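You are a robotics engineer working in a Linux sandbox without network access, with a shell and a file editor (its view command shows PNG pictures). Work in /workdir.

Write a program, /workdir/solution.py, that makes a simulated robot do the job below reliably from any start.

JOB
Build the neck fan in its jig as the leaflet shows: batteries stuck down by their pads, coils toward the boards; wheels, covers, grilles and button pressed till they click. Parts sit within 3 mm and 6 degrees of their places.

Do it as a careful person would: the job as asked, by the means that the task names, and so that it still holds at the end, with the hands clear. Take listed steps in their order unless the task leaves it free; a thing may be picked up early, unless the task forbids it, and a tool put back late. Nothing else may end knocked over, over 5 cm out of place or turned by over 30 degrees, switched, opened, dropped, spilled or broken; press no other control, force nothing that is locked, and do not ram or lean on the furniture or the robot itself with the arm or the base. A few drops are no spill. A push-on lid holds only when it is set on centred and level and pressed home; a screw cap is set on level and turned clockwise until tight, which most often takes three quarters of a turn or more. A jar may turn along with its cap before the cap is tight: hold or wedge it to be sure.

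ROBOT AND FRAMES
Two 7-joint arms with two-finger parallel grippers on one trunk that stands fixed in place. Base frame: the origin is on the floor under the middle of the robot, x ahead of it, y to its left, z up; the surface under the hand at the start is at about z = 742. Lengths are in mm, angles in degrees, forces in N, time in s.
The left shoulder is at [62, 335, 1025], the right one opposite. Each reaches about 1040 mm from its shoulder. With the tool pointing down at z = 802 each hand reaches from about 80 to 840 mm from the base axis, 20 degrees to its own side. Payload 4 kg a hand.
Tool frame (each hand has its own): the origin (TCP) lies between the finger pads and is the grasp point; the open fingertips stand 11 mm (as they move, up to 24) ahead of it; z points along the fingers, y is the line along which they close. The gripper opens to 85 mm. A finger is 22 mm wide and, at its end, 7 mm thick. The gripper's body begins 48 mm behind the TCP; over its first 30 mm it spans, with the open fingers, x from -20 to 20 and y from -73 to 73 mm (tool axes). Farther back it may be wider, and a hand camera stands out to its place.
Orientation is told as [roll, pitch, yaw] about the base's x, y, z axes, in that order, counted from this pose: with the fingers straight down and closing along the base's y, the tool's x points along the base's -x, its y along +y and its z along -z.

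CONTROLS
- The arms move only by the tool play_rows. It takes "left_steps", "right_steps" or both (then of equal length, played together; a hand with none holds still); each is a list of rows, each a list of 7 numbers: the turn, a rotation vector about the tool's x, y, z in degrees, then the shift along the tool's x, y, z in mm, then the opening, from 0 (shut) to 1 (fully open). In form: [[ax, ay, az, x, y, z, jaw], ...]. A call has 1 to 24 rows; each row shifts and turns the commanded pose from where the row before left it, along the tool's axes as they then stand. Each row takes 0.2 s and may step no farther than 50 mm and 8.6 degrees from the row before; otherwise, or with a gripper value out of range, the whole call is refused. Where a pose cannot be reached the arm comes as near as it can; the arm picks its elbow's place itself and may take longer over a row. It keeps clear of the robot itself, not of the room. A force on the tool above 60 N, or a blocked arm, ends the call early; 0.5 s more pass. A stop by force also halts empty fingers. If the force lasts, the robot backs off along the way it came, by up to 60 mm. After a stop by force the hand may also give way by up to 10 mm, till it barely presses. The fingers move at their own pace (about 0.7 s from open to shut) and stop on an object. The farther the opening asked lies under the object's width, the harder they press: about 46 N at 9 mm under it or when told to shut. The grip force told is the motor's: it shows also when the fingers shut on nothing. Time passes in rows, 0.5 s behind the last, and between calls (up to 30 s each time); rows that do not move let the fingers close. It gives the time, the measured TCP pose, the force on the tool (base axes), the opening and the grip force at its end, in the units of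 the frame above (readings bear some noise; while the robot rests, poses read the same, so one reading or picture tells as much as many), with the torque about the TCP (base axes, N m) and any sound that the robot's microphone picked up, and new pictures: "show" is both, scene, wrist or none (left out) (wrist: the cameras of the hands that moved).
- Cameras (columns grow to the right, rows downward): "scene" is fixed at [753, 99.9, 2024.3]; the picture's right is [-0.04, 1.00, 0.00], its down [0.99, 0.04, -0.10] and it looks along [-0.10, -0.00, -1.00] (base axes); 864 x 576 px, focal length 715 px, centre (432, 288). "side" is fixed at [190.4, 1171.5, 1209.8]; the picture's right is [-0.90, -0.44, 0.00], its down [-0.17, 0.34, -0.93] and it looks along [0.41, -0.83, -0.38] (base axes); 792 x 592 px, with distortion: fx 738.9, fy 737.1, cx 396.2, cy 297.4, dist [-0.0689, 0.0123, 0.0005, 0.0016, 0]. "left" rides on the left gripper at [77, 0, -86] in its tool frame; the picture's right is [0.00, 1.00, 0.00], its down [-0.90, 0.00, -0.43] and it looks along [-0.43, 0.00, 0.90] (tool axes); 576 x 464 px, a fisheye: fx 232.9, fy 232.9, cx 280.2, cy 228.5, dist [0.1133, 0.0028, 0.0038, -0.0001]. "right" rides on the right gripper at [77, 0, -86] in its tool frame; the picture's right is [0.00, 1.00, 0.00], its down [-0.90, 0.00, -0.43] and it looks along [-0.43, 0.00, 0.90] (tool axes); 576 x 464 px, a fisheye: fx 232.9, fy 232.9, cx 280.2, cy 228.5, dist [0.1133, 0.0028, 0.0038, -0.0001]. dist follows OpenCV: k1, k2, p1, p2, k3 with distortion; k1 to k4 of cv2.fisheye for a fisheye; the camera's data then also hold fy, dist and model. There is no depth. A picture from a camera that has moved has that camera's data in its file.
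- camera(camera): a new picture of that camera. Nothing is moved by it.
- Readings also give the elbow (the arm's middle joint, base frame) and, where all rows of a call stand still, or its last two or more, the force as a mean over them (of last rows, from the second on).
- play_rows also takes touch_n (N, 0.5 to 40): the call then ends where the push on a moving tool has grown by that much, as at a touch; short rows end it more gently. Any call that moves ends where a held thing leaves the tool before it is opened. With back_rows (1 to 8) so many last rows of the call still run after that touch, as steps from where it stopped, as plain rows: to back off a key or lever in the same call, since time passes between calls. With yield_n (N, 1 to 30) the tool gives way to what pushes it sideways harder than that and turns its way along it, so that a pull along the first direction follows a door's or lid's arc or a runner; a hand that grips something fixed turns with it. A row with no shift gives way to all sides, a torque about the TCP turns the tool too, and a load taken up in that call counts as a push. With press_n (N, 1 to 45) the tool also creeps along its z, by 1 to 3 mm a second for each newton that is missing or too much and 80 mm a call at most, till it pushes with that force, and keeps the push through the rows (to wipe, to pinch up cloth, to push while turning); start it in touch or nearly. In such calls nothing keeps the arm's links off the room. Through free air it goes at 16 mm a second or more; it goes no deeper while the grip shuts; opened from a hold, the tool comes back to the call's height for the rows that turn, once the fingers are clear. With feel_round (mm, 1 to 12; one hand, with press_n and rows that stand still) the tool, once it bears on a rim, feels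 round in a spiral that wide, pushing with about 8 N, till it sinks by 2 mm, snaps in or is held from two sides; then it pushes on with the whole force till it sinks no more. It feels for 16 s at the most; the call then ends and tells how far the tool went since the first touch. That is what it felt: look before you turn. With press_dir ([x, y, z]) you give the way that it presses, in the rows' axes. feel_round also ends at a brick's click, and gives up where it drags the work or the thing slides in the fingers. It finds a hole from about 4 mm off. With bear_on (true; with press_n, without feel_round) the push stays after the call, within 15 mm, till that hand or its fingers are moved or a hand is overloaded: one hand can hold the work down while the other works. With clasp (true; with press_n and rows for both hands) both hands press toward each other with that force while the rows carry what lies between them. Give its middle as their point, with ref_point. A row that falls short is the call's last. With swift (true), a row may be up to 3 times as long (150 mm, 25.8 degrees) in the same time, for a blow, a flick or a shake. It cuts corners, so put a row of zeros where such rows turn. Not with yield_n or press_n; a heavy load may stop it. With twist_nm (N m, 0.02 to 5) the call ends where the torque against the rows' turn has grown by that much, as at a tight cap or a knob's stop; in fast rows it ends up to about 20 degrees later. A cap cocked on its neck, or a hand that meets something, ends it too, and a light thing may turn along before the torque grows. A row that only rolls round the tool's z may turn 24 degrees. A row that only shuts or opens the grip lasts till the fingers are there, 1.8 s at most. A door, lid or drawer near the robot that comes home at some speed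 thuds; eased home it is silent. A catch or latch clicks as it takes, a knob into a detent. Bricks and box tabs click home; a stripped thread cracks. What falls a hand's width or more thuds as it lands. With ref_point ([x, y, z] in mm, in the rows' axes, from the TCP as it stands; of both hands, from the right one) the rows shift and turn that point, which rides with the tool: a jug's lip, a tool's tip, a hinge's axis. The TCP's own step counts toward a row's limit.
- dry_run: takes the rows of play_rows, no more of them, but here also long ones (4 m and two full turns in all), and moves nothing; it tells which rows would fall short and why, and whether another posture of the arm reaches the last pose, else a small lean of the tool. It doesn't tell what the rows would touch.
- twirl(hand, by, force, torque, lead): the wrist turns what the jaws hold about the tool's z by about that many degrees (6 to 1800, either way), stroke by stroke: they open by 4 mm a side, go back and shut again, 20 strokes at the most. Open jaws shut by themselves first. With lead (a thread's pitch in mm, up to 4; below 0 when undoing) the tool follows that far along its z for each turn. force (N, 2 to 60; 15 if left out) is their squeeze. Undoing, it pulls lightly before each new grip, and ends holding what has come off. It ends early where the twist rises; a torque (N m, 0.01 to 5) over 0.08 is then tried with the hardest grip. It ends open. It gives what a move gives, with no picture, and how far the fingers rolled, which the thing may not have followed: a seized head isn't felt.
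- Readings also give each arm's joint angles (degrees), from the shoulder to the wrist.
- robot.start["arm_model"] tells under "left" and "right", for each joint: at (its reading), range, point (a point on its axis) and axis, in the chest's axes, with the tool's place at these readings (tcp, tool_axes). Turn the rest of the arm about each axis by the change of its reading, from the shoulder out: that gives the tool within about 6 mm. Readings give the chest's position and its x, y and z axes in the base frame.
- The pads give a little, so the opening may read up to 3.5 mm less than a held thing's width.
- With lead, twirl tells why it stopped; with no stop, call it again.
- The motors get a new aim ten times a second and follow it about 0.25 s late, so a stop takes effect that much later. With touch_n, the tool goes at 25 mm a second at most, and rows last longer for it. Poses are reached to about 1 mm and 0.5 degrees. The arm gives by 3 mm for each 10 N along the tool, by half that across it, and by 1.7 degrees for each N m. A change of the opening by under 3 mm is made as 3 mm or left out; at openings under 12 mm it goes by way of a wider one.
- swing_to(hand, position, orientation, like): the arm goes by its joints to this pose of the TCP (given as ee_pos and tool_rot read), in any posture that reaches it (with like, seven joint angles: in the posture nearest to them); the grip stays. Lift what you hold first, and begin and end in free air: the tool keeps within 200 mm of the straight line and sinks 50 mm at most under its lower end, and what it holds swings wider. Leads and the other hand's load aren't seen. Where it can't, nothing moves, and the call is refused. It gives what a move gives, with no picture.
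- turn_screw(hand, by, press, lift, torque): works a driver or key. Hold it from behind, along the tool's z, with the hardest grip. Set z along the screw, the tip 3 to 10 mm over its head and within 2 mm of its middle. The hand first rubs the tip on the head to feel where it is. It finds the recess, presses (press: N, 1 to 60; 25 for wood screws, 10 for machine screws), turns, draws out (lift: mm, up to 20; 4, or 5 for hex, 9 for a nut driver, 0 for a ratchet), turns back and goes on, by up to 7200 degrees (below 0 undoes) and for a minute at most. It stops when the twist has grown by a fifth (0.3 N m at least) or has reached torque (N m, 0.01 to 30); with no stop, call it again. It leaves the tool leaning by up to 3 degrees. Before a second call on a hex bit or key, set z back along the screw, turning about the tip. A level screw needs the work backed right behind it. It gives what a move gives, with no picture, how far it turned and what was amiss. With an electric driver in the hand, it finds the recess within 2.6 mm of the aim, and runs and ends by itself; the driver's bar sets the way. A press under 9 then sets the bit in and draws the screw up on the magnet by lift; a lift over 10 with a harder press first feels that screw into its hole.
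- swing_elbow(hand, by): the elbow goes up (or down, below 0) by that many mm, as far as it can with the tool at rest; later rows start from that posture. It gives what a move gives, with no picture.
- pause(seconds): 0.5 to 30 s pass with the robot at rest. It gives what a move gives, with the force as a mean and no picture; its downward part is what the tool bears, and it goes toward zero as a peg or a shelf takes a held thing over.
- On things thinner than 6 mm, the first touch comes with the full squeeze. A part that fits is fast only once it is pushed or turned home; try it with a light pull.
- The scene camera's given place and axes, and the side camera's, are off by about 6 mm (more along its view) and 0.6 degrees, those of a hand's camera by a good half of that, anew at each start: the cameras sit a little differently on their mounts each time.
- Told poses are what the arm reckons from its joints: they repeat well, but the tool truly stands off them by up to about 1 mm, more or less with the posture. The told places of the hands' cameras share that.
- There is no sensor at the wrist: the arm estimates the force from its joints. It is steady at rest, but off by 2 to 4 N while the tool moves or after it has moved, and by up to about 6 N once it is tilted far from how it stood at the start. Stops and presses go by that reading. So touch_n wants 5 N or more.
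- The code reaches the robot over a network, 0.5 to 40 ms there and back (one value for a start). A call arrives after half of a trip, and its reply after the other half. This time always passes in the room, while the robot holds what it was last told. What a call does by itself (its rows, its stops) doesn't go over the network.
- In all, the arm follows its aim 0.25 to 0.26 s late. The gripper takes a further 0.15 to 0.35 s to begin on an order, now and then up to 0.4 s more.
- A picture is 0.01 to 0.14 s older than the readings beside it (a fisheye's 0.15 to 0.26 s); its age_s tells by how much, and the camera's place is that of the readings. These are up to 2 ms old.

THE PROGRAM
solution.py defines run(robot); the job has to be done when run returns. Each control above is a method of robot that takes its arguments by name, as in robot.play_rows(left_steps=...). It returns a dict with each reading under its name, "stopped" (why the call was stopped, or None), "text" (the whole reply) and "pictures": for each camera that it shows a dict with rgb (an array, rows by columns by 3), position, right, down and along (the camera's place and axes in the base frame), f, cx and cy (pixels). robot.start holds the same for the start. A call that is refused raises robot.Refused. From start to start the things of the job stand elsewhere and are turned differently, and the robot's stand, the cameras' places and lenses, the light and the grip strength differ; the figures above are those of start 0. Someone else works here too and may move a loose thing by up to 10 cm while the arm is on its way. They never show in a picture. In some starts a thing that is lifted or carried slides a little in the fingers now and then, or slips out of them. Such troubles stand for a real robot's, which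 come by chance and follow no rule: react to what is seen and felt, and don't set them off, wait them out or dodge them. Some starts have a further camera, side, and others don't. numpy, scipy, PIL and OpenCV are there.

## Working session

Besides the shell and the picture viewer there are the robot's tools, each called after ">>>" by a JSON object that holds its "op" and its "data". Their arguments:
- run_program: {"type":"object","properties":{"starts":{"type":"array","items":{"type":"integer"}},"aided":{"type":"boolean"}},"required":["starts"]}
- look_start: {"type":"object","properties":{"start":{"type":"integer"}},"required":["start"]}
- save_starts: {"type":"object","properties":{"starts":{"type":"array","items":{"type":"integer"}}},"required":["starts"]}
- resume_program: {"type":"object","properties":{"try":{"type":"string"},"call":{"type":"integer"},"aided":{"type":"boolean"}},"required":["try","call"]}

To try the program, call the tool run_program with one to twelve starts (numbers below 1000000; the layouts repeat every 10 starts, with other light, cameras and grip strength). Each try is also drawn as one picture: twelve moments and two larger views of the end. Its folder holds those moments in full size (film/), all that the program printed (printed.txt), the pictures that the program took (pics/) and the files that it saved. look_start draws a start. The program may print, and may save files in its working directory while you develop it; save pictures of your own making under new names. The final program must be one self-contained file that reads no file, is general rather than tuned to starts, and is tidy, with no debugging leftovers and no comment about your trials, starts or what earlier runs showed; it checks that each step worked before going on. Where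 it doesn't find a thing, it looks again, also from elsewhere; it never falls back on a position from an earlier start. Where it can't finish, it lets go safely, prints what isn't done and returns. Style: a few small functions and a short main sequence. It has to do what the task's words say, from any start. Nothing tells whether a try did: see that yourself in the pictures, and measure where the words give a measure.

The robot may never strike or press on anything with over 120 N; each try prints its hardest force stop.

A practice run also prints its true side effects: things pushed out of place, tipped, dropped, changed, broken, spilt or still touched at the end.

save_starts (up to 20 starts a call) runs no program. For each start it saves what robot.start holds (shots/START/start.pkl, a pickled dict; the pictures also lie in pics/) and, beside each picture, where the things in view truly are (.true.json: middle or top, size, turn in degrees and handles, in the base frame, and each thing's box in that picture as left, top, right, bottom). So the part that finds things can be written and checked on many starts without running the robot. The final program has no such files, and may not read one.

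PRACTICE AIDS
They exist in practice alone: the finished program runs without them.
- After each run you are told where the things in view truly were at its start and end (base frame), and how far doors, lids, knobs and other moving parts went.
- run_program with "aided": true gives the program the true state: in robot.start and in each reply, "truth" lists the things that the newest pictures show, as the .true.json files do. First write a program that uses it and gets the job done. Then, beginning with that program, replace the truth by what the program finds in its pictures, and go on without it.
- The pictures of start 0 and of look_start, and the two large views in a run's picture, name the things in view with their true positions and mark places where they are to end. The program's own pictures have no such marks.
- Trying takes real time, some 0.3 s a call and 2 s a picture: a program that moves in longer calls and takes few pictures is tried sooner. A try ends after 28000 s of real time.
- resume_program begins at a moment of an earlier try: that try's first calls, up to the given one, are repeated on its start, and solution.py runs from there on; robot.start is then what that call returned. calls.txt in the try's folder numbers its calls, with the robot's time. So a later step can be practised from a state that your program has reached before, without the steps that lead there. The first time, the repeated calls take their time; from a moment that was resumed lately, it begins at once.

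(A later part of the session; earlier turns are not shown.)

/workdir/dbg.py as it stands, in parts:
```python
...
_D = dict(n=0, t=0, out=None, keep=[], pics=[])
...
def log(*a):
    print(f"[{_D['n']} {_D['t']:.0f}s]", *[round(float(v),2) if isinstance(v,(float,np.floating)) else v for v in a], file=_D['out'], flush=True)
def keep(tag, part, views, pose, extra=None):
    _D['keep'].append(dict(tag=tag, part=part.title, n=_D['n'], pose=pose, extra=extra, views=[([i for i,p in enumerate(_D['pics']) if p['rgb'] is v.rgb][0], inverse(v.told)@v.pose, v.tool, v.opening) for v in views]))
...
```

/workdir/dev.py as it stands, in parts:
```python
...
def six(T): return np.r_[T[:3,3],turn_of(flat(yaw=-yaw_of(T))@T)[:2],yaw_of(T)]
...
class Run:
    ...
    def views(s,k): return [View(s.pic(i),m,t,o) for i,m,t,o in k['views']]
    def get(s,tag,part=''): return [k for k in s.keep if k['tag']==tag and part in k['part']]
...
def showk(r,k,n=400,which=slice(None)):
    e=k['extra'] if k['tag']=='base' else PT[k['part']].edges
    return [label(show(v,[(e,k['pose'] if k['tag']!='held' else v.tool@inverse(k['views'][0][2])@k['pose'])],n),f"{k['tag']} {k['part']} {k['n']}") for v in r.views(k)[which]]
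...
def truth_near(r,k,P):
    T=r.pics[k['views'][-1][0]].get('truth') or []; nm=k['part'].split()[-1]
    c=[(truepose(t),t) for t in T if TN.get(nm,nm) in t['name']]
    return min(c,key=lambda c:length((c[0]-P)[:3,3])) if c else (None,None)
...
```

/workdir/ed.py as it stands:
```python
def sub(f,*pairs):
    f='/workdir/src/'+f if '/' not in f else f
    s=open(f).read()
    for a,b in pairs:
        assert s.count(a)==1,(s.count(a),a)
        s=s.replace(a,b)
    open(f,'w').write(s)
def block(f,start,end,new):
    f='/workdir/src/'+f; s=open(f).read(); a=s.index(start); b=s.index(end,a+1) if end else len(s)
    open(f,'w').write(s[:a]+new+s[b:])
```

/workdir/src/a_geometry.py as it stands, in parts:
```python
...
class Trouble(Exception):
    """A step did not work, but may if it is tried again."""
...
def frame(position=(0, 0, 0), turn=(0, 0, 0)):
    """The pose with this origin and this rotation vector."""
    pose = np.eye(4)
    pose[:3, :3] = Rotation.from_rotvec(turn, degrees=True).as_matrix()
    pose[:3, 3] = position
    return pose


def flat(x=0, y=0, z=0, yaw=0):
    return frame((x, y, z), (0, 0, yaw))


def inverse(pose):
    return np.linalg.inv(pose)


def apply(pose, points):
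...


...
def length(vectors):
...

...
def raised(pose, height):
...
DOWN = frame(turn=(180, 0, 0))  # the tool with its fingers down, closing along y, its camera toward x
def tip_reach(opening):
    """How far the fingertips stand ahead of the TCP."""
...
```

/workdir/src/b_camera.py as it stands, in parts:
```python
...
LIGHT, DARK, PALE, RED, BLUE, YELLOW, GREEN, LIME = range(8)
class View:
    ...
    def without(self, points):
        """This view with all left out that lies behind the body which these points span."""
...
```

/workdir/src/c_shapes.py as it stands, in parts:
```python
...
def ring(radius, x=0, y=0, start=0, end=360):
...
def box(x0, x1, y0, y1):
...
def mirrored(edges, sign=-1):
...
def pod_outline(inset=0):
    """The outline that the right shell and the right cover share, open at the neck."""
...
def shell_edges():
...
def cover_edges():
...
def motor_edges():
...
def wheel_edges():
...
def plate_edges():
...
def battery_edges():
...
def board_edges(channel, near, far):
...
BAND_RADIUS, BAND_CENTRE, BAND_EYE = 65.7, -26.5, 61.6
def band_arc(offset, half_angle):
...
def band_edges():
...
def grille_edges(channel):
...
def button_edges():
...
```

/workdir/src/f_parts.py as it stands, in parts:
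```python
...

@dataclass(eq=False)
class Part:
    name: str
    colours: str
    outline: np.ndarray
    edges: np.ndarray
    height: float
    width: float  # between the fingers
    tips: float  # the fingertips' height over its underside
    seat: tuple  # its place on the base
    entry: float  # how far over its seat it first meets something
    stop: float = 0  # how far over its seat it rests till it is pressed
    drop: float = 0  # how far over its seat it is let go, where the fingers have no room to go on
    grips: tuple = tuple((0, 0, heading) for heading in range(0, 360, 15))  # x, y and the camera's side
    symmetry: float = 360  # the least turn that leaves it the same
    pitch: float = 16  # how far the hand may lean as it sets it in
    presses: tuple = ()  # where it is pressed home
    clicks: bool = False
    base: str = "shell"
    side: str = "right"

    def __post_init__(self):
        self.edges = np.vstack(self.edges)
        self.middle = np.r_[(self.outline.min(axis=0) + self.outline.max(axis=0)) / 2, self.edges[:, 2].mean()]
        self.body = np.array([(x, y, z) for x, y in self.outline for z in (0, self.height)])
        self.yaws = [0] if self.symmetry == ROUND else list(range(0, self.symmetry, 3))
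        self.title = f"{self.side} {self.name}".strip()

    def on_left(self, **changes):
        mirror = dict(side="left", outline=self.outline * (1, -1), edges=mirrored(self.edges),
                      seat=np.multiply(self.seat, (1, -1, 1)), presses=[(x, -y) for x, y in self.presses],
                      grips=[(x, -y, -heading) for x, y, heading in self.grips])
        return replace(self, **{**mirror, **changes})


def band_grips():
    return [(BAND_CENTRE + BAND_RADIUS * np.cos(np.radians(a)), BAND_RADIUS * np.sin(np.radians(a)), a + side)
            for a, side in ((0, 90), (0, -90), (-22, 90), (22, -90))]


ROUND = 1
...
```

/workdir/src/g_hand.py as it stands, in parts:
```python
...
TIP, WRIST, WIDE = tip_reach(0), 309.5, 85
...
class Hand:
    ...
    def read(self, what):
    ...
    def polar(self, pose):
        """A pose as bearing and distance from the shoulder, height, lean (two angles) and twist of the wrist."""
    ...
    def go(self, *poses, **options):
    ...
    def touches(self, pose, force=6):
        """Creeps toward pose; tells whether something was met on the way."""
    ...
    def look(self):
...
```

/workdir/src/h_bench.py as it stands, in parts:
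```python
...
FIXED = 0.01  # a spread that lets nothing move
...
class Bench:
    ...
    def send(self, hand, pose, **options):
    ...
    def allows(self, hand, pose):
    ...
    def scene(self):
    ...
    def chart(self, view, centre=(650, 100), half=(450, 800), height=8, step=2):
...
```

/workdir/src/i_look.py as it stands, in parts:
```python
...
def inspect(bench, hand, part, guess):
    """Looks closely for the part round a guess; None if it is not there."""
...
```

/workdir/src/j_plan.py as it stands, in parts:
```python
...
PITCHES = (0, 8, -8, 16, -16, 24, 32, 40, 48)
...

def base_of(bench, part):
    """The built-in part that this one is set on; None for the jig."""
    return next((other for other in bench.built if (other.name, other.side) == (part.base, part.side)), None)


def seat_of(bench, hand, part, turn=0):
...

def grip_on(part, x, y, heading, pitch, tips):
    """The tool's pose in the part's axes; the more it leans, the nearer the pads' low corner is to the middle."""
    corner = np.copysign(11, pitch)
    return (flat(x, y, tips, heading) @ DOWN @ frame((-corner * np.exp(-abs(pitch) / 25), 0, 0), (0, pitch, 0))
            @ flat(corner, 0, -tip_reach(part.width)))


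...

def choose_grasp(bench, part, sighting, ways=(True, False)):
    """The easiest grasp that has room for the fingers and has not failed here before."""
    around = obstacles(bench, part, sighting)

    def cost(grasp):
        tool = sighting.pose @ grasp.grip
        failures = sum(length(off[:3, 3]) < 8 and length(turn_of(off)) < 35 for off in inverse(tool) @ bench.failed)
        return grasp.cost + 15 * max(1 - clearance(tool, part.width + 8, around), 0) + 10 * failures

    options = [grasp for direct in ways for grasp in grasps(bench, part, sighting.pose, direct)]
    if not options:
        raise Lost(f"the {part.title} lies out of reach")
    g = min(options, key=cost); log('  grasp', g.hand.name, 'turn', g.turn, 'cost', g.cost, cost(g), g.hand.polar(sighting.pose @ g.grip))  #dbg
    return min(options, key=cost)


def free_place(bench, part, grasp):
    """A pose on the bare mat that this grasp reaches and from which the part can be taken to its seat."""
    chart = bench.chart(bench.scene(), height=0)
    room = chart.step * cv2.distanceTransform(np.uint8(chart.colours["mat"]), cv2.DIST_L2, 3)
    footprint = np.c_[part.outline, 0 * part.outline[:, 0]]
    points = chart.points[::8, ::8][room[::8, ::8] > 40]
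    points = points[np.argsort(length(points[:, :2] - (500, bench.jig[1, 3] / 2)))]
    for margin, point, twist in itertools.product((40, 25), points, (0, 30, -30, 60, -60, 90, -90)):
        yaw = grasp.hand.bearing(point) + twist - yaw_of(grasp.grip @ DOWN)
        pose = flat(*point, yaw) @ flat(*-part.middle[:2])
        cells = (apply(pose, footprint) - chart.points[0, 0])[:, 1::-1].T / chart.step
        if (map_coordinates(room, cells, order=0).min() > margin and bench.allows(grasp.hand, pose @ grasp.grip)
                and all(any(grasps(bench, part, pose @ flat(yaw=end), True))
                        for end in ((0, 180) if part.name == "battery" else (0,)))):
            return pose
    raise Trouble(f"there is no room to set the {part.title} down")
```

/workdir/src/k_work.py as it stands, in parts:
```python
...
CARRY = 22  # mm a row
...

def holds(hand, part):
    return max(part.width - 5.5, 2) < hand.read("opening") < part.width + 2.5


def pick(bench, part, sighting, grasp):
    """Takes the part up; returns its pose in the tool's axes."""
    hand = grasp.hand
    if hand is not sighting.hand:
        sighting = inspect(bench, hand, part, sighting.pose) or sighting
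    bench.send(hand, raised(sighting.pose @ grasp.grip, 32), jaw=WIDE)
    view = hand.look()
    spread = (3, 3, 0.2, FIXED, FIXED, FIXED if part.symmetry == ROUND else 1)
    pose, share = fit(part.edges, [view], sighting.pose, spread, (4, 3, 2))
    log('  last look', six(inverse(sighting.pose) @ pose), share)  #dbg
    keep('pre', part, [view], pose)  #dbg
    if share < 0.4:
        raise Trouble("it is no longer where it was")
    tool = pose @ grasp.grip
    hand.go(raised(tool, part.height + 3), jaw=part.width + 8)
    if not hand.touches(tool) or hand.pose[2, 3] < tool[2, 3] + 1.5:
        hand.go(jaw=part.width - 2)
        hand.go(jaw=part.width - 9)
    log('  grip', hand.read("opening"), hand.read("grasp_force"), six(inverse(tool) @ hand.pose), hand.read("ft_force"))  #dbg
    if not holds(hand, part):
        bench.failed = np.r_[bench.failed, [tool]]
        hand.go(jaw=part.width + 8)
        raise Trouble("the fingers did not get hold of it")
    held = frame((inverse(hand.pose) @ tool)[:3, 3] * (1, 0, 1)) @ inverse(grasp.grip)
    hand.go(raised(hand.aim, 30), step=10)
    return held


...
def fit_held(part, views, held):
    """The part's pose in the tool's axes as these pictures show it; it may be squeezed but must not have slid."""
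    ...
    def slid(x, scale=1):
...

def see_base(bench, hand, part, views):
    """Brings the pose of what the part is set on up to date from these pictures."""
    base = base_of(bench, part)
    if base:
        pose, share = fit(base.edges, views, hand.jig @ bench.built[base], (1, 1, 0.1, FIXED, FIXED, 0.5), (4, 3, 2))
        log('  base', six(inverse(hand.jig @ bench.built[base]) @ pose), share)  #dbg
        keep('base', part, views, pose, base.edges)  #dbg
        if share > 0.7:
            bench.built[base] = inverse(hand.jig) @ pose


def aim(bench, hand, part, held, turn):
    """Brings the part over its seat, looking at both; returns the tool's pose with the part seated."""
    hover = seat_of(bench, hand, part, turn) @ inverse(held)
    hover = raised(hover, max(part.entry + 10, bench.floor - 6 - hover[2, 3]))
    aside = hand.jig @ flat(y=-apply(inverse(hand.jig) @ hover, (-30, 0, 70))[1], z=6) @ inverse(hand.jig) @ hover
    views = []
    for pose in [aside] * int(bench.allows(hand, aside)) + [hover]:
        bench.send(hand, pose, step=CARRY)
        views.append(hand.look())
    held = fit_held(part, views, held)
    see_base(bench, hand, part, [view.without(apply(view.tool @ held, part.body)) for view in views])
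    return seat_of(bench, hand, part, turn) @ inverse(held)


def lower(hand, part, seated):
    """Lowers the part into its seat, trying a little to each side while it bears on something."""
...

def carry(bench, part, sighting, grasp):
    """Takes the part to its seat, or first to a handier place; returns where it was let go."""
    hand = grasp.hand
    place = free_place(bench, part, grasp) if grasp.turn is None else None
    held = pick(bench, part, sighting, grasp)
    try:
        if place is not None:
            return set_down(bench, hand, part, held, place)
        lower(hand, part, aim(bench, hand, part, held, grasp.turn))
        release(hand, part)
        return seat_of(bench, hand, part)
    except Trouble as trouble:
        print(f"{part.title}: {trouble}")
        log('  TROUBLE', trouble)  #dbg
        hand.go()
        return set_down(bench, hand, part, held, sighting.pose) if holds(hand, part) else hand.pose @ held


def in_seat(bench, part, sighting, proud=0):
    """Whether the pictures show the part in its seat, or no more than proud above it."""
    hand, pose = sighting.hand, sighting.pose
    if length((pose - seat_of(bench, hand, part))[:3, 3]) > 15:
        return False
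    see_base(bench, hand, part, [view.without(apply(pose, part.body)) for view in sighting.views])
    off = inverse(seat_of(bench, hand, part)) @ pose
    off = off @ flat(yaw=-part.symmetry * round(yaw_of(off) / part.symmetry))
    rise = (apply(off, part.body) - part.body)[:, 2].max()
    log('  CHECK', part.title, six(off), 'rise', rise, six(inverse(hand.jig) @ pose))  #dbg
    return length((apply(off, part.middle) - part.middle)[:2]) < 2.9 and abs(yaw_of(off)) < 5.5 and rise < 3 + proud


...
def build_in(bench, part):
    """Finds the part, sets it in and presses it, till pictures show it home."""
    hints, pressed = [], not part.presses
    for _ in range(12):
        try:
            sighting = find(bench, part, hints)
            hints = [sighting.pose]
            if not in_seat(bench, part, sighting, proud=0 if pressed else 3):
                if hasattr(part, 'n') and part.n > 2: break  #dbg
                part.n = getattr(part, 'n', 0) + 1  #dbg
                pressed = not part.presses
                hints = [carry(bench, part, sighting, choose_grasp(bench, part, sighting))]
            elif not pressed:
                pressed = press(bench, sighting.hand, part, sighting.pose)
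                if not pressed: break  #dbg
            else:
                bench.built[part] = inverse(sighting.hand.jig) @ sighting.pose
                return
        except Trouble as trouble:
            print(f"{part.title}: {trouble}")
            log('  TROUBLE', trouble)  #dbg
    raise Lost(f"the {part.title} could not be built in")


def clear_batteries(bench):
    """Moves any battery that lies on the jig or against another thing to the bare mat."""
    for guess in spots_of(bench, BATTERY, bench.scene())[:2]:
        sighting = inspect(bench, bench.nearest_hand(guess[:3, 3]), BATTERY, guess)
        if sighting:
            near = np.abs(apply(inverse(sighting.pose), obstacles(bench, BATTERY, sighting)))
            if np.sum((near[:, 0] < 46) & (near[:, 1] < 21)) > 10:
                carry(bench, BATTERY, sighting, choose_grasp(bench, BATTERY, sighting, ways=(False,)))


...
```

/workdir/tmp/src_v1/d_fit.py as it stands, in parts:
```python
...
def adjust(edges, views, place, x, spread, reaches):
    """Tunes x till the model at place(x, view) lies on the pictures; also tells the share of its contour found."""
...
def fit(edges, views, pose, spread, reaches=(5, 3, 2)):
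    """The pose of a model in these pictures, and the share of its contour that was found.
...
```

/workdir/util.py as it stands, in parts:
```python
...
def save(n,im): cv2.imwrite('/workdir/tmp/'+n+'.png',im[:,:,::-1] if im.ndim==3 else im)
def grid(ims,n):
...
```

```bash
cd /workdir && cat runs/018_start10/out.txt | grep -v "coil\|spots\|  press" | cut -c1-150
```

```text
[478 0s] PART right battery
[489 831s]   seen right battery right [ 708.11 -379.24    0.03   -0.      0.    130.42] 1.0
[489 831s]   grasp right turn 0 cost 13.37 13.37 [ -4.37 650.29 777.59   5.68   5.64 134.79]
[493 839s]   last look [ 0.12 -0.77  0.13 -0.    0.    0.  ] 1.0
[497 845s]   grip 18.0 42.4 [-0.25 -0.57  0.29 -0.    0.1   0.02] [1.1 1.6 1.8]
[502 853s]   held [ 1.68  0.65  0.02 -0.   -0.1  -0.04 -0.03 -0.06] 0.9 | [ 0.44  2.4  -1.25] 0.96
[502 853s]   base [ 0.07 -0.03  0.02  0.   -0.    0.06] 0.99
[519 886s]   seen right battery left [658.56  56.54  14.1    0.     0.     6.56] 1.0
[519 886s]   base [ 0.01  0.31  0.25 -0.   -0.   -0.05] 0.98
[519 886s]   CHECK right battery [-2.24  0.46 -0.46  0.    0.    0.39] rise -0.46 [-19.56 -74.37   2.3    0.    -0.     0.3 ]
[538 916s]   seen right battery left [658.69  56.57  14.25   0.     0.     6.47] 1.0
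[538 916s]   base [ 0.11  0.04  0.06 -0.    0.   -0.03] 0.99
[538 916s]   CHECK right battery [-2.21  0.47 -0.38  0.   -0.    0.33] rise -0.37 [-19.42 -74.35   2.45   0.    -0.     0.21]
[538 916s] PART left battery
[551 948s]   seen left battery right [ 870.62 -161.44    0.77   -0.      0.    140.07] 1.0
[551 948s]   grasp right turn None cost 84.49 84.49 [ 12.25 822.27 774.49 -31.6  -24.53 -52.18]
[558 964s]   last look [ 0.52 -0.11  0.02 -0.    0.    0.13] 1.0
[562 971s]   grip 18.0 42.8 [-0.64 -0.54  0.25 -0.03 -0.    0.15] [-0.3 -1.9  2.2]
[566 982s]   set down [488.    68.   745.27   0.     0.   -77.08] [-0.63 -1.29  0.19] [-12.2  80.2 -71.9  91.1  51.8  39.   44.3]
[577 998s]   seen left battery right [487.3   66.72   0.55  -0.     0.   -76.96] 0.99
[577 998s]   grasp left turn 0 cost 0.66 0.66 [-31.64 501.89 776.81   0.     0.   -45.32]
[589 1022s]   seen left battery left [487.14  67.99  -0.38  -0.     0.   -76.72] 1.0
[592 1025s]   last look [ 0.18  0.05  0.14  0.    0.   -0.1 ] 1.0
[596 1030s]   grip 18.0 42.8 [ 0.06 -0.16 -1.08 -0.   -0.1  -0.12] [-0.9 -0.3 -0.1]
[603 1040s]   held [-0.01 -0.01 -0.    0.    0.01 -0.03  0.    0.01] 0.99 | [0.32 0.16 1.06] 0.99
[603 1040s]   base [ 0.21 -0.32 -0.12 -0.    0.   -0.1 ] 0.99
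[616 1057s]   seen left battery left [644.38 205.63  14.03  -0.     0.     5.5 ] 1.0
[616 1057s]   base [ 0.    0.35  0.12 -0.   -0.    0.02] 1.0
[616 1057s]   CHECK left battery [-0.83 -0.37 -0.54  0.    0.01 -0.35] rise -0.53 [-17.39  75.38   2.23   0.    -0.    -0.76]
[635 1086s]   seen left battery left [644.5  205.53  14.23  -0.     0.     5.6 ] 1.0
[635 1086s]   base [ 0.12 -0.13  0.14  0.   -0.    0.02] 1.0
[635 1086s]   CHECK left battery [-0.84 -0.37 -0.49  0.    0.01 -0.27] rise -0.48 [-17.28  75.27   2.43   0.    -0.    -0.66]
[635 1086s] PART right board
[646 1112s]   seen right board right [ 734.96 -243.33    0.31   -0.      0.     34.78] 0.8
[646 1112s]   grasp right turn None cost 42.12 42.12 [  7.63 684.34 772.66  -0.     0.   -62.84]
[651 1124s]   last look [ 0.13  0.32  0.01  0.    0.   -0.21] 0.61
[655 1129s]   grip 8.4 31.2 [ 0.31  0.49 -0.33  0.    0.2   0.17] [0.9 1.4 2.5]
[659 1139s]   set down [488.    68.   745.27   0.     0.   162.92] [-1.08 -0.37 -0.08] [ 28.2  57.1 -30.   74.9  30.3  56.    9.2]
[670 1154s]   seen right board right [487.    67.73   0.65  -0.     0.   162.86] 0.84
[670 1154s]   grasp left turn 0 cost 12.3 12.3 [-31.92 496.67 775.8    7.74   2.04 104.78]
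[681 1177s]   seen right board left [486.66  69.03   0.46  -0.     0.   163.05] 0.83
[685 1185s]   last look [-0.05  0.57  0.01  0.    0.    0.28] 0.88
[689 1190s]   grip 8.4 30.2 [-0.05 -0.3   0.01 -0.05  0.    0.33] [-2.1 -1.9  1. ]
[697 1202s]   held [ 0.84 -0.11  0.    0.    0.   -0.04 -0.01  0.16] 0.52 | [  8.11  -8.11 -23.34] 0.85
[697 1202s]   TROUBLE it slid in the fingers
[701 1211s]   set down [487.    67.73 745.92  -0.     0.   162.86] [ 0.06  0.38 -0.48] [  35.4   45.9   -1.8   92.7   12.8   44.8 -118.9]
[712 1228s]   seen right board left [487.58  68.62   0.09  -0.     0.   162.86] 0.83
[712 1228s]   grasp left turn 0 cost 12.3 12.3 [-31.8  496.69 775.24   7.74   2.02 104.66]
[716 1237s]   last look [-0.13  0.38  0.04  0.    0.    0.37] 0.88
[720 1242s]   grip 8.4 29.9 [ 0.05 -0.38  0.18  0.2  -0.2   0.03] [-0.7 -2.6  1.1]
[728 1254s]   held [ 0.39 -0.13 -0.    0.   -0.07 -0.08 -0.01  0.17] 0.55 | [  3.89  -1.75 -22.6 ] 0.62
[728 1254s]   base [ 0.35  0.08 -0.1   0.    0.   -0.  ] 0.99
[732 1259s]   lower [0 0] True [ 0.67 -0.46  1.07] [-1.4 -0.6  0.5]
[734 1262s]   lower [0.8 0. ] True [1.17 0.14 1.17] [-2.  -1.1 -1.3]
[736 1264s]   lower [0.4  0.69] True [0.17 0.04 0.87] [-2.3  0.2  0.1]
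[747 1280s]   seen right board left [718.57  65.46  22.49  -0.     0.     6.22] 0.93
[747 1280s]   base [ 0.61  0.74 -0.05  0.    0.   -0.48] 0.97
[747 1280s]   CHECK right board [-0.81  0.12  1.42  0.   -0.01  0.55] rise 1.42 [ 41.06 -72.05  10.69   0.    -0.    -0.05]
[747 1280s] PART left board
[759 1308s]   seen left board left [852.85 470.63   0.04  -0.    -0.    25.91] 0.99
[761 1314s] END real 324 cpu 26 pics 61
```

```bash
cd /workdir && python3 - <<'EOF'
from dev import *
r=Run('018_start10')
ims=[]
for k in r.get('held'):
    ims+=showk(r,k,400)[-2:] if 'board' in k['part'] else showk(r,k,400)[-1:]
    print(k['part'],six(k['views'][-1][2]@k['extra']),truth_near(r,k,k['pose'])[1]['tilt'],six(truth_near(r,k,k['pose'])[0]))
ims+=showk(r,r.get('seen','right board')[-1],400)[:2]
save('a',grid(ims,4))
EOF
```

```text
right battery [660.6   55.32 794.13  -0.1   -0.1    5.89] 2 [660.51  55.84 789.     0.     0.     6.  ]
left battery [645.6  205.64 793.72  -0.1   -0.1    6.  ] 0 [645.51 205.84 793.     0.     0.     6.  ]
right board [718.63  66.13 795.93   0.1   -0.     6.  ] 0 [719.  66. 795.   0.   0.   6.]
right board [718.28  65.21 796.98  -0.    -0.1    6.01] 0 [718.  65. 796.   0.   0.   6.]
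```

View /workdir/tmp/a.png

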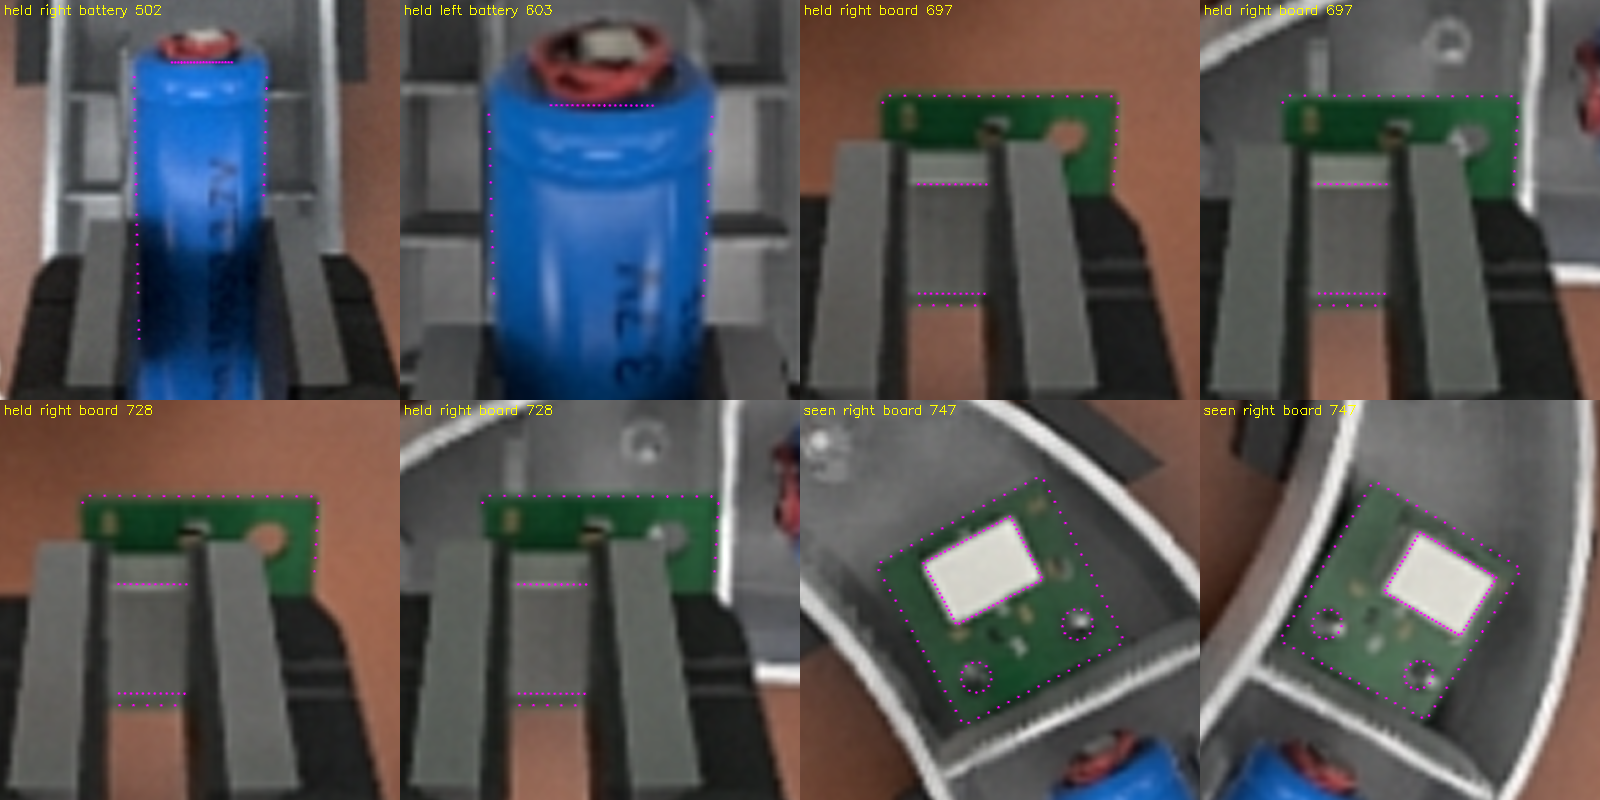

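```bash
cd /workdir && for r in runs/01[0-8]*; do awk -v r=$r '/PART/{p=$4" "$5} /  held/{print substr(r,6),p,$0}' $r/out.txt; done | sed 's/\[[0-9]* [0-9]*s\]//' | sort -k3,3 | cut -c1-150
```

```text
012_start10 right battery    held [-0.    0.23  0.   -0.   -0.    0.14 -0.   -0.01] 0.65 | [-3.34 -0.78  0.01] 1.0
012_start10 right battery    held [-0.62  0.32 -0.01 -0.    0.    0.25 -0.   -0.02] 1.0 | [-0.61 -0.09  0.08] 1.0
012_start10 right battery    held [-2.75  0.34 -0.02 -0.    0.02  0.26  0.   -0.07] 1.0 | [-2.59 -0.74 -0.17] 1.0
012_start5 right battery    held [ 0.42 -0.36  0.   -0.   -0.01  0.05 -0.01 -0.02] 0.68 | [-4.27  0.67  1.08] 0.99
012_start5 right battery    held [ 1.95 -0.17  0.02 -0.   -0.04  0.08 -0.01  0.02] 0.75 | [-4.71  0.35  0.91] 1.0
012_start5 right battery    held [ 2.25 -0.22  0.02 -0.   -0.05  0.09 -0.01  0.04] 0.76 | [-4.76  0.24  0.62] 1.0
013_start10 right battery    held [-0.64  0.43 -0.01  0.    0.03  0.15 -0.   -0.03] 1.0 | [-0.78  0.07 -0.21] 1.0
014_start10 left battery    held [ 0.43 -0.03  0.   -0.   -0.03  0.16 -0.    0.  ] 0.98 | [0.33 0.49 0.2 ] 0.99
014_start10 right battery    held [-0.52  0.67 -0.    0.    0.03 -0.15 -0.01 -0.04] 0.95 | [-0.63  0.49  0.42] 0.97
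017_start10 right battery    held [ 1.66  0.34 -0.05  0.   -0.6   0.14 -0.04  0.17] 0.85 | [ 0.54  0.54 -3.91] 1.0
018_start10 left battery    held [-0.01 -0.01 -0.    0.    0.01 -0.03  0.    0.01] 0.99 | [0.32 0.16 1.06] 0.99
018_start10 right battery    held [ 1.68  0.65  0.02 -0.   -0.1  -0.04 -0.03 -0.06] 0.9 | [ 0.44  2.4  -1.25] 0.96
018_start10 right board    held [ 0.39 -0.13 -0.    0.   -0.07 -0.08 -0.01  0.17] 0.55 | [  3.89  -1.75 -22.6 ] 0.62
018_start10 right board    held [ 0.84 -0.11  0.    0.    0.   -0.04 -0.01  0.16] 0.52 | [  8.11  -8.11 -23.34] 0.85
010_start10 left motor    held [-0.8   0.07  0.17  0.    0.47  0.   -0.13] 0.65
010_start10 left motor    held [-0.99  0.15  0.27  0.02  0.46  0.   -0.19] 0.49
010_start10 left motor    held [-1.14  0.39  0.02  0.   -0.23  0.   -0.04] 0.39
010_start10 right motor    held [ 2.86  0.08  0.11 -0.   -0.3   0.    0.01] 0.3
010_start10 right motor    held [-1.46 -0.26 -0.04 -0.01 -1.74 -0.    0.03] 0.49
010_start10 right motor    held [-1.5  -0.22 -0.03 -0.   -1.22 -0.    0.01] 0.6
010_start12 left motor    held [ 0.28 -0.07  0.17  0.01  0.42 -0.   -0.11] 0.52
010_start12 left motor    held [ 0.38 -0.03  0.14 -0.    0.44 -0.   -0.09] 0.7
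010_start12 left motor    held [-0.03  0.18 -0.05  0.02 -0.64 -0.    0.04] 0.34
010_start12 right motor    held [ 0.56  0.68  0.29 -0.02  0.24 -0.   -0.16] 0.49
010_start12 right motor    held [ 0.64  0.32  0.2   0.01  0.73 -0.   -0.11] 0.62
010_start12 right motor    held [ 0.65  0.22  0.07 -0.    0.1   0.   -0.02] 0.41
010_start5 left motor    held [ 0.51 -0.32  0.23 -0.01  0.84 -0.   -0.17] 0.52
010_start5 left motor    held [ 0.68 -0.25  0.18 -0.01  0.28 -0.   -0.12] 0.71
010_start5 left motor    held [-0.02  0.02 -0.01  0.01 -0.4  -0.    0.02] 0.31
010_start5 right motor    held [ 0.21 -0.02  0.09 -0.   -0.94  0.   -0.04] 0.45
010_start5 right motor    held [ 0.22  0.18  0.09 -0.01 -0.67  0.   -0.05] 0.53
010_start5 right motor    held [ 0.34 -0.19  0.02 -0.01 -0.2   0.    0.01] 0.45
012_start10 left motor    held [-0.12  0.88  0.    0.    0.03 -0.   -0.   -0.07] 0.63 | [-0.55 -2.46 -7.92] 0.48
012_start10 right motor    held [ 0.42 -0.07  0.01  0.    0.02 -0.   -0.01 -0.08] 0.56 | [  5.25 -11.06 -15.59] 0.55
012_start5 left motor    held [ 0.32  0.74  0.01  0.    0.02 -0.   -0.01 -0.08] 0.64 | [  0.79  -4.25 -10.58] 0.4
012_start5 right motor    held [ 0.38  0.11  0.01  0.    0.04  0.   -0.02 -0.2 ] 0.74 | [-1.84  3.23 -0.97] 0.76
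010_start10 left shell    held [-1.18  1.55  1.1   0.02 -3.59 -1.26 -0.05] 0.63
010_start10 left shell    held [-1.2   1.48  1.04  0.04 -3.41 -1.2   0.02] 0.64
010_start10 left shell    held [-1.3   1.37  1.82 -0.08 -3.24 -1.13 -0.02] 0.65
010_start10 right shell    held [-0.45 -1.16  0.99  0.08 -3.91  1.71  0.09] 0.63
010_start10 right shell    held [-0.45 -1.16  0.99  0.08 -3.91  1.71  0.09] 0.63
010_start12 left shell    held [-5.7   1.38  1.45 -0.1  -4.27 -1.25  0.05] 0.65
010_start12 left shell    held [-6.    1.09  2.44 -0.19 -3.75 -1.17  0.07] 0.68
010_start12 left shell    held [-6.03  1.16  1.43 -0.11 -4.21 -1.24  0.06] 0.66
010_start12 right shell    held [-1.69 -1.15  1.46  0.15 -3.05  1.22  0.01] 0.67
010_start12 right shell    held [-1.72 -1.3   1.49  0.14 -2.84  1.24  0.  ] 0.7
010_start12 right shell    held [-1.77 -1.11  2.21  0.34 -2.6   1.16  0.01] 0.7
010_start5 left shell    held [-0.68  1.88  1.14  0.05 -3.53 -1.72  0.11] 0.63
010_start5 left shell    held [-0.79  1.88  1.13  0.06 -3.48 -1.76  0.09] 0.62
010_start5 left shell    held [-0.88  1.81  1.82  0.02 -3.29 -1.69  0.12] 0.64
010_start5 right shell    held [-2.36 -2.3   1.2  -0.01 -4.72  1.67  0.1 ] 0.64
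010_start5 right shell    held [-2.49 -2.15  1.18  0.02 -4.67  1.7   0.07] 0.66
010_start5 right shell    held [-2.51 -2.18  1.75  0.15 -4.44  1.67  0.1 ] 0.66
012_start10 left shell    held [ 0.16  0.01  0.02 -0.    0.42  0.05 -0.02  0.  ] 0.87 | [ 0.17 -0.4   0.26] 0.87
012_start10 right shell    held [ 0.04  0.23  0.04  0.    0.07 -0.25 -0.02  0.05] 0.91 | [-0.07  1.4   0.63] 0.9
012_start5 left shell    held [-0.04 -0.18  0.01  0.    0.36 -0.36 -0.01  0.19] 0.91 | [-0.29  1.4   1.01] 0.92
012_start5 right shell    held [-0.08 -0.1   0.02  0.02  0.37  0.36 -0.02  0.2 ] 0.91 | [-0.12  0.76  0.74] 0.91
010_start10 left wheel    held [ 0.03 -0.05  0.08 -0.04 -0.11  0.    0.06] 0.65
010_start10 left wheel    held [ 0.19 -0.07  0.18 -0.08  0.04  0.    0.09] 0.63
010_start10 left wheel    held [ 0.49 -0.04  0.1  -0.04 -0.07  0.    0.04] 0.62
010_start10 right wheel    held [-0.12  0.41  0.07  0.01  0.12 -0.   -0.02] 0.6
010_start10 right wheel    held [-0.21 -0.11  0.24 -0.02 -0.15  0.   -0.08] 0.59
010_start10 right wheel    held [-0.22  0.15  0.23  0.02 -0.23  0.   -0.09] 0.59
010_start12 left wheel    held [ 0.31 -0.05  0.08 -0.01  0.27  0.   -0.01] 0.57
010_start12 left wheel    held [ 0.34 -0.01  0.26  0.01  0.15  0.   -0.02] 0.57
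010_start12 left wheel    held [ 0.56  0.06  0.23  0.03  0.05  0.   -0.04] 0.57
010_start12 right wheel    held [ 0.16  0.09  0.18  0.   -0.55  0.   -0.03] 0.73
010_start12 right wheel    held [-0.14  0.21  0.32  0.02 -0.42  0.   -0.03] 0.7
010_start12 right wheel    held [-0.25  0.32  0.2   0.01 -0.13 -0.   -0.05] 0.71
010_start5 left wheel    held [ 0.06 -0.41  0.07 -0.18 -0.15 -0.   -0.08] 0.56
010_start5 left wheel    held [ 0.13 -0.37  0.05 -0.1   0.05 -0.   -0.05] 0.56
010_start5 left wheel    held [-0.01 -0.42  0.08 -0.1  -0.11 -0.   -0.05] 0.56
010_start5 right wheel    held [ 0.02  0.15  0.15  0.13 -0.21  0.   -0.12] 0.64
010_start5 right wheel    held [ 0.14  0.31  0.17  0.04  0.15 -0.   -0.08] 0.66
010_start5 right wheel    held [-0.08 -0.    0.11  0.09 -0.17  0.   -0.09] 0.65
012_start10 left wheel    held [ 0.42 -0.21  0.02 -0.01  0.27 -0.    0.03  0.04] 0.66 | [ 1.29 -1.15  1.7 ] 0.64
012_start10 right wheel    held [ 0.3  -0.28 -0.    0.01  0.02  0.    0.03  0.04] 0.58 | [ 1.85 -2.15  1.66] 0.57
012_start5 left wheel    held [ 0.48 -0.39  0.    0.01 -0.03  0.    0.01  0.04] 0.55 | [ 0.56 -0.1  -0.07] 0.55
012_start5 right wheel    held [-0.16  0.17 -0.01  0.   -0.01  0.    0.04  0.04] 0.71 | [ 0.97 -1.65  1.2 ] 0.7
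010_start10 right window    held [-0.65  0.37  0.32 -0.01 -0.61  0.25 -0.12] 0.89
010_start10 right window    held [-0.82  0.47  0.13 -0.02 -0.43 -0.58 -0.  ] 0.89
010_start10 right window    held [-0.86  0.44  0.42 -0.01 -0.78  0.07 -0.05] 0.89
010_start12 left window    held [ 0.02 -0.03 -0.01  0.02 -1.05  0.19 -0.05] 0.89
010_start12 right window    held [-0.19  0.37 -0.13  0.02 -0.8  -1.03 -0.02] 0.83
010_start12 right window    held [-0.23  0.38 -0.12  0.02 -0.95 -1.38 -0.07] 0.86
010_start12 right window    held [-0.3   0.36 -0.11 -0.   -1.34 -1.31 -0.09] 0.88
010_start5 right window    held [ 0.14 -0.45  0.04  0.05 -0.79  0.23  0.07] 0.81
010_start5 right window    held [ 0.23 -0.42  0.19  0.09 -1.19 -0.2   0.06] 0.86
010_start5 right window    held [ 0.47 -0.36  0.1   0.07 -1.04 -0.39 -0.03] 0.89
012_start10 left window    held [ 0.41 -0.08 -0.02  0.01 -0.25 -0.36 -0.01 -0.03] 0.83 | [ 0.38 -0.13 -2.14] 0.87
012_start10 right window    held [ 0.21  0.38 -0.01 -0.   -0.16 -0.06 -0.01  0.  ] 0.86 | [ 0.02  0.23 -1.64] 0.88
012_start5 left window    held [-0.27 -0.48 -0.01  0.   -0.04  0.38 -0.01  0.05] 0.88 | [-0.04 -0.01 -2.25] 0.91
012_start5 right window    held [ 0.44 -0.19 -0.01 -0.   -0.16  0.76 -0.01  0.09] 0.83 | [ 0.1   0.53 -1.66] 0.82
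```

```bash
cd /workdir && python3 - <<'EOF'
from ed import *
block('f_parts.py','@dataclass(eq=False)',None,'''@dataclass(eq=False)
class Part:
    name: str
    colours: str
    outline: np.ndarray
    edges: np.ndarray
    grips: list  # x, y, the side that the camera is on and the width between the fingers
    height: float
    tips: float  # the fingertips' height over its underside
    seat: tuple  # its place on the base
    entry: float  # how far over its seat it first meets something
    stop: float = 0  # how far over its seat it rests till it is pressed
    drop: float = 0  # how far over its seat it is let go, where the fingers have no room to go on
    spare_grips: tuple = ()  # only for moving it about the bench
    symmetry: float = 360  # the least turn that leaves it the same
    pitch: float = 16  # how far the hand may lean as it sets it in
    presses: tuple = ()  # where it is pressed home
    clicks: bool = False
    base: str = "shell"
    side: str = "right"

    def __post_init__(self):
        self.edges = np.vstack(self.edges)
        self.middle = np.r_[(self.outline.min(axis=0) + self.outline.max(axis=0)) / 2, self.edges[:, 2].mean()]
        self.body = np.array([(x, y, z) for x, y in self.outline for z in (0, self.height)])
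        self.yaws = [0] if self.symmetry == ROUND else list(range(0, self.symmetry, 3))
        self.title = f"{self.side} {self.name}".strip()

    def on_left(self, **changes):
        mirror = dict(side="left", outline=self.outline * (1, -1), edges=mirrored(self.edges),
                      seat=np.multiply(self.seat, (1, -1, 1)), presses=[(x, -y) for x, y in self.presses],
                      grips=[(x, -y, -heading, width) for x, y, heading, width in self.grips])
        return replace(self, **{**mirror, **changes})


def across(width, x=0, y=0, heading=0, every=180):
    return [(x, y, heading + turn, width) for turn in range(0, 360, every)]


def band_grips(*angles):
    return [grip for a in angles for grip in across(14, *ring(BAND_RADIUS, BAND_CENTRE, 0, a)[0], a + 90)]


ROUND = 1
SHELL = Part("shell", "pale", pod_outline(), shell_edges(), across(52, x=57), height=22, tips=7, seat=(-82.4, -75, 0),
             entry=9, base="jig")
MOTOR = Part("motor", "pale", ring(7), motor_edges(), across(14, every=15), height=13.6, tips=3.5, seat=(0, 0, 2.2),
             entry=3, symmetry=ROUND, pitch=8)
WHEEL = Part("wheel", "yellow", ring(20.5), wheel_edges(), across(41.4, every=15), height=13.2, tips=7.2,
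             seat=(0, 0, 5.2), entry=12, drop=10.4, symmetry=ROUND, pitch=0, presses=((0, 0),), clicks=True)
PLATE = Part("window plate", "pale", ring(25.4), plate_edges(), across(13, every=15), height=9.6, tips=3.7,
             seat=(0, 0, 18.7), entry=3.5, symmetry=90)
BATTERY = Part("battery", "blue", box(-34, 34, -9, 9), battery_edges(), across(18), height=19, tips=7,
               seat=(66, 0, 2.2), entry=8, drop=6.3, pitch=8, presses=((0, 0),))
BOARD = Part("board", "lime pale", box(-12, 12, -12, 12), board_edges(LIME, 0.8, 9.4), across(8.6, 5.1, 1.5, 90),
             height=9.6, tips=4, seat=(124.1, 3, 9.6), entry=5, spare_grips=across(12, x=4.4), pitch=8)
BAND = Part("neck band", "pale", np.vstack([band_arc(7, 72), band_arc(-7, -72)]), band_edges(), band_grips(0),
            height=12, tips=2, seat=(70, 0, 5.5), entry=13, spare_grips=band_grips(-22, 22), base="jig", side="")
COVER = Part("cover", "pale", pod_outline(), cover_edges(), across(51.5, x=66), height=15, tips=4.5, seat=(0, 0, 19),
             entry=4, stop=2, presses=((70, 0), (30, 0), (145, 9)), clicks=True)
BUTTON = Part("button", "red", ring(6.5), button_edges(), across(13, every=15), height=10, tips=4.5,
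              seat=(123.5, 3, 15), entry=4, stop=2, symmetry=ROUND, presses=((0, 0),), clicks=True, base="cover")
GRILLE = Part("grille", "red", ring(21), grille_edges(RED), across(42, every=15), height=9, tips=3.5, seat=(0, 0, 11.8),
              entry=4, stop=2, symmetry=ROUND, pitch=8, presses=((0, 0),), clicks=True, base="cover")
PARTS = [SHELL, SHELL.on_left(), MOTOR, MOTOR.on_left(), WHEEL, WHEEL.on_left(), PLATE, PLATE.on_left(),
         BATTERY, BATTERY.on_left(), BOARD,
         BOARD.on_left(colours="navy pale", edges=board_edges(BLUE, 1, 6.5), grips=across(5.5, 3.75, -1.5, 90)),
         BAND, COVER, COVER.on_left(), BUTTON, GRILLE, GRILLE.on_left(colours="blue", edges=grille_edges(BLUE))]

''')
block('j_plan.py','@dataclass','def base_of','''@dataclass
class Grasp:
    part: Part
    hand: Hand
    grip: np.ndarray  # the tool's pose in the part's axes
    width: float
    turn: float  # the part's turn in its seat; None if it first has to be set down elsewhere
    cost: float

    @property
    def holds(self):
        return max(self.width - 5.5, 2) < self.hand.read("opening") < self.width + 2.5


''')
block('j_plan.py','def grip_on','def choose_grasp','''def grip_at(x, y, heading, width, pitch, tips):
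    """The tool's pose in a part's axes; the more it leans, the nearer the pads' low corner is to x, y."""
    corner = np.copysign(11, pitch)
    return (flat(x, y, tips, heading) @ DOWN @ frame((-corner * np.exp(-abs(pitch) / 25), 0, 0), (0, pitch, 0))
            @ flat(corner, 0, -tip_reach(width)))


def grasps(bench, part, pose, direct):
    """The grasps within reach; direct ones also let the same hand set the part in."""
    grips = [*part.grips, *([] if direct else part.spare_grips)]
    pitches = [pitch for pitch in PITCHES if abs(pitch) <= part.pitch or not direct]
    for hand, (x, y, heading, width), pitch in itertools.product(bench.hands, grips, pitches):
        grip = grip_at(x, y, heading, width, pitch, part.tips if direct else min(part.tips, 3))
        turn = -part.symmetry * round(heading / part.symmetry) if direct else None
        tools = [pose @ grip] + ([seat_of(bench, hand, part, turn) @ grip] if direct else [])
        if all(bench.allows(hand, tool) for tool in tools):
            strain = sum((hand.polar(tool)[5] / 80) ** 2 + ((hand.polar(tool)[1] - 520) / 150) ** 2 for tool in tools)
            yield Grasp(part, hand, grip, width, turn, abs(pitch) + strain + abs(y) / 5 + (0 if direct else 40))


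''')
sub('j_plan.py',("part.width + 8","grasp.width + 8"),('''def free_place(bench, part, grasp):''','def free_place(bench, grasp):'),
 ("    chart = bench.chart(bench.scene(), height=0)","    part, chart = grasp.part, bench.chart(bench.scene(), height=0)"))
block('k_work.py','def holds','def see_base','''def pick(bench, grasp, sighting):
    """Takes the part up, after a last look that it is still there."""
    part, hand = grasp.part, grasp.hand
    if hand is not sighting.hand:
        sighting = inspect(bench, hand, part, sighting.pose) or sighting
    bench.send(hand, raised(sighting.pose @ grasp.grip, 32), jaw=WIDE)
    view = hand.look()
    spread = (3, 3, 0.2, FIXED, FIXED, FIXED if part.symmetry == ROUND else 1)
    pose, share = fit(part.edges, [view], sighting.pose, spread, (4, 3, 2))
    log('  last look', six(inverse(sighting.pose) @ pose), share)  #dbg
    keep('pre', part, [view], pose)  #dbg
    if share < 0.4:
        raise Trouble("it is no longer where it was")
    tool = pose @ grasp.grip
    hand.go(raised(tool, part.height + 3), jaw=grasp.width + 8)
    if not hand.touches(tool) or hand.pose[2, 3] < tool[2, 3] + 1.5:
        hand.go(jaw=grasp.width - 2)
        hand.go(jaw=grasp.width - 9)
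    log('  grip', hand.read("opening"), hand.read("grasp_force"), six(inverse(tool) @ hand.pose), hand.read("ft_force"))  #dbg
    if not grasp.holds:
        bench.failed = np.r_[bench.failed, [tool]]
        hand.go(jaw=grasp.width + 8)
        raise Trouble("the fingers did not get hold of it")
    grasp.grip = grasp.grip @ frame((inverse(tool) @ hand.pose)[:3, 3] * (1, 0, 1))
    hand.go(raised(hand.aim, 30), step=10)


def release(grasp):
    grasp.hand.go(jaw=grasp.width + 3.5)
    grasp.hand.go(raised(grasp.hand.aim, 30), step=10)


def set_down(bench, grasp, place):
    """Sets the part down at this place; returns the place."""
    bench.send(grasp.hand, raised(place @ grasp.grip, 20), step=CARRY)
    grasp.hand.touches(raised(place @ grasp.grip, -6))
    log('  set down', six(place), (grasp.hand.pose - place @ grasp.grip)[:3, 3])  #dbg
    release(grasp)
    return place


def check_grip(grasp, views):
    """Corrects the grip from pictures of the part in the fingers; it may be squeezed but must not have slid."""
    part, pads = grasp.part, flat(z=tip_reach(grasp.width) - 3)
    squeeze, turn = min(views[0].opening / grasp.width, 1) if grasp.width > 30 else 1, part.symmetry != ROUND

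    def held(x, scale=1):
        return pads @ frame(x[:3], x[3:6]) @ np.diag([1, scale, 1, 1]) @ inverse(grasp.grip @ pads)

    def fitted(spread, reaches):
        return adjust(part.edges, views, lambda x, view: view.tool @ held(x, squeeze + x[6]), np.zeros(7),
                      (*spread, turn + FIXED, 0.02), reaches)

    x, share = fitted((0.7, 0.5, 0.1, 0.1, 0.3), (3, 2, 2))
    slide, slide_share = fitted((4, 0.5, 4, 0.3, 5), (10, 6, 4, 2))
    log('  held', x, share, '|', slide[[0, 2, 4]], slide_share)  #dbg
    keep('held', part, views, views[0].tool @ held(x, squeeze + x[6]), inverse(grasp.grip))  #dbg
    if share < 0.35 or abs(x[0]) > 1.25 or (slide_share > share + 0.15 and slide[2] > -1.5):
        raise Trouble("it slid in the fingers")
    grasp.grip = inverse(held(x))


''')
sub('k_work.py',('''def aim(bench, hand, part, held, turn):
    """Brings the part over its seat, looking at both; returns the tool's pose with the part seated."""
    hover = seat_of(bench, hand, part, turn) @ inverse(held)''','''def aim(bench, grasp):
    """Brings the part over its seat, looking at both; returns the tool's pose with the part seated."""
    part, hand = grasp.part, grasp.hand
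    hover = seat_of(bench, hand, part, grasp.turn) @ grasp.grip'''),
('''    held = fit_held(part, views, held)
    see_base(bench, hand, part, [view.without(apply(view.tool @ held, part.body)) for view in views])
    return seat_of(bench, hand, part, turn) @ inverse(held)''','''    check_grip(grasp, views)
    see_base(bench, hand, part, [view.without(apply(view.tool @ inverse(grasp.grip), part.body)) for view in views])
    return seat_of(bench, hand, part, grasp.turn) @ grasp.grip'''),
("hints = [carry(bench, part, sighting, choose_grasp(bench, part, sighting))]","hints = [carry(bench, choose_grasp(bench, part, sighting), sighting)]"),
("carry(bench, BATTERY, sighting, choose_grasp(bench, BATTERY, sighting, ways=(False,)))","carry(bench, choose_grasp(bench, BATTERY, sighting, ways=(False,)), sighting)"))
block('k_work.py','def carry','def in_seat','''def carry(bench, grasp, sighting):
    """Takes the part to its seat, or first to a handier place; returns where it was let go."""
    part, hand = grasp.part, grasp.hand
    place = free_place(bench, grasp) if grasp.turn is None else None
    pick(bench, grasp, sighting)
    try:
        if place is not None:
            return set_down(bench, grasp, place)
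        lower(hand, part, aim(bench, grasp))
        release(grasp)
        return seat_of(bench, hand, part)
    except Trouble as trouble:
        print(f"{part.title}: {trouble}")
        log('  TROUBLE', trouble)  #dbg
        hand.go()
        return set_down(bench, grasp, sighting.pose) if grasp.holds else hand.pose @ inverse(grasp.grip)


''')
sub('/workdir/dbg.py',("            return r\n","""            for h in ('left','right'):
                if r.get('truth') and r.get(h+'_grasp_force',0)>12 and r[h+'_opening']>2:
                    T=frame(r[h+'_ee_pos'],Rotation.from_euler('xyz',r[h+'_tool_rot'],degrees=True).as_rotvec(degrees=True))@frame(turn=(0,180,0))
                    t=min(r['truth'],key=lambda t:length(apply(T,(0,0,22))-t['centre'])); q=apply(inverse(T),t['centre'])
                    if length(q-_D.get('q',q+9))>1.6 and length(q)<45: log('    true held',t['name'],q,t['tilt']); _D['q']=q
            return r
"""))
EOF
./build.sh resume 012_start10 8
```

```text
call 478
1213 solution.py
```

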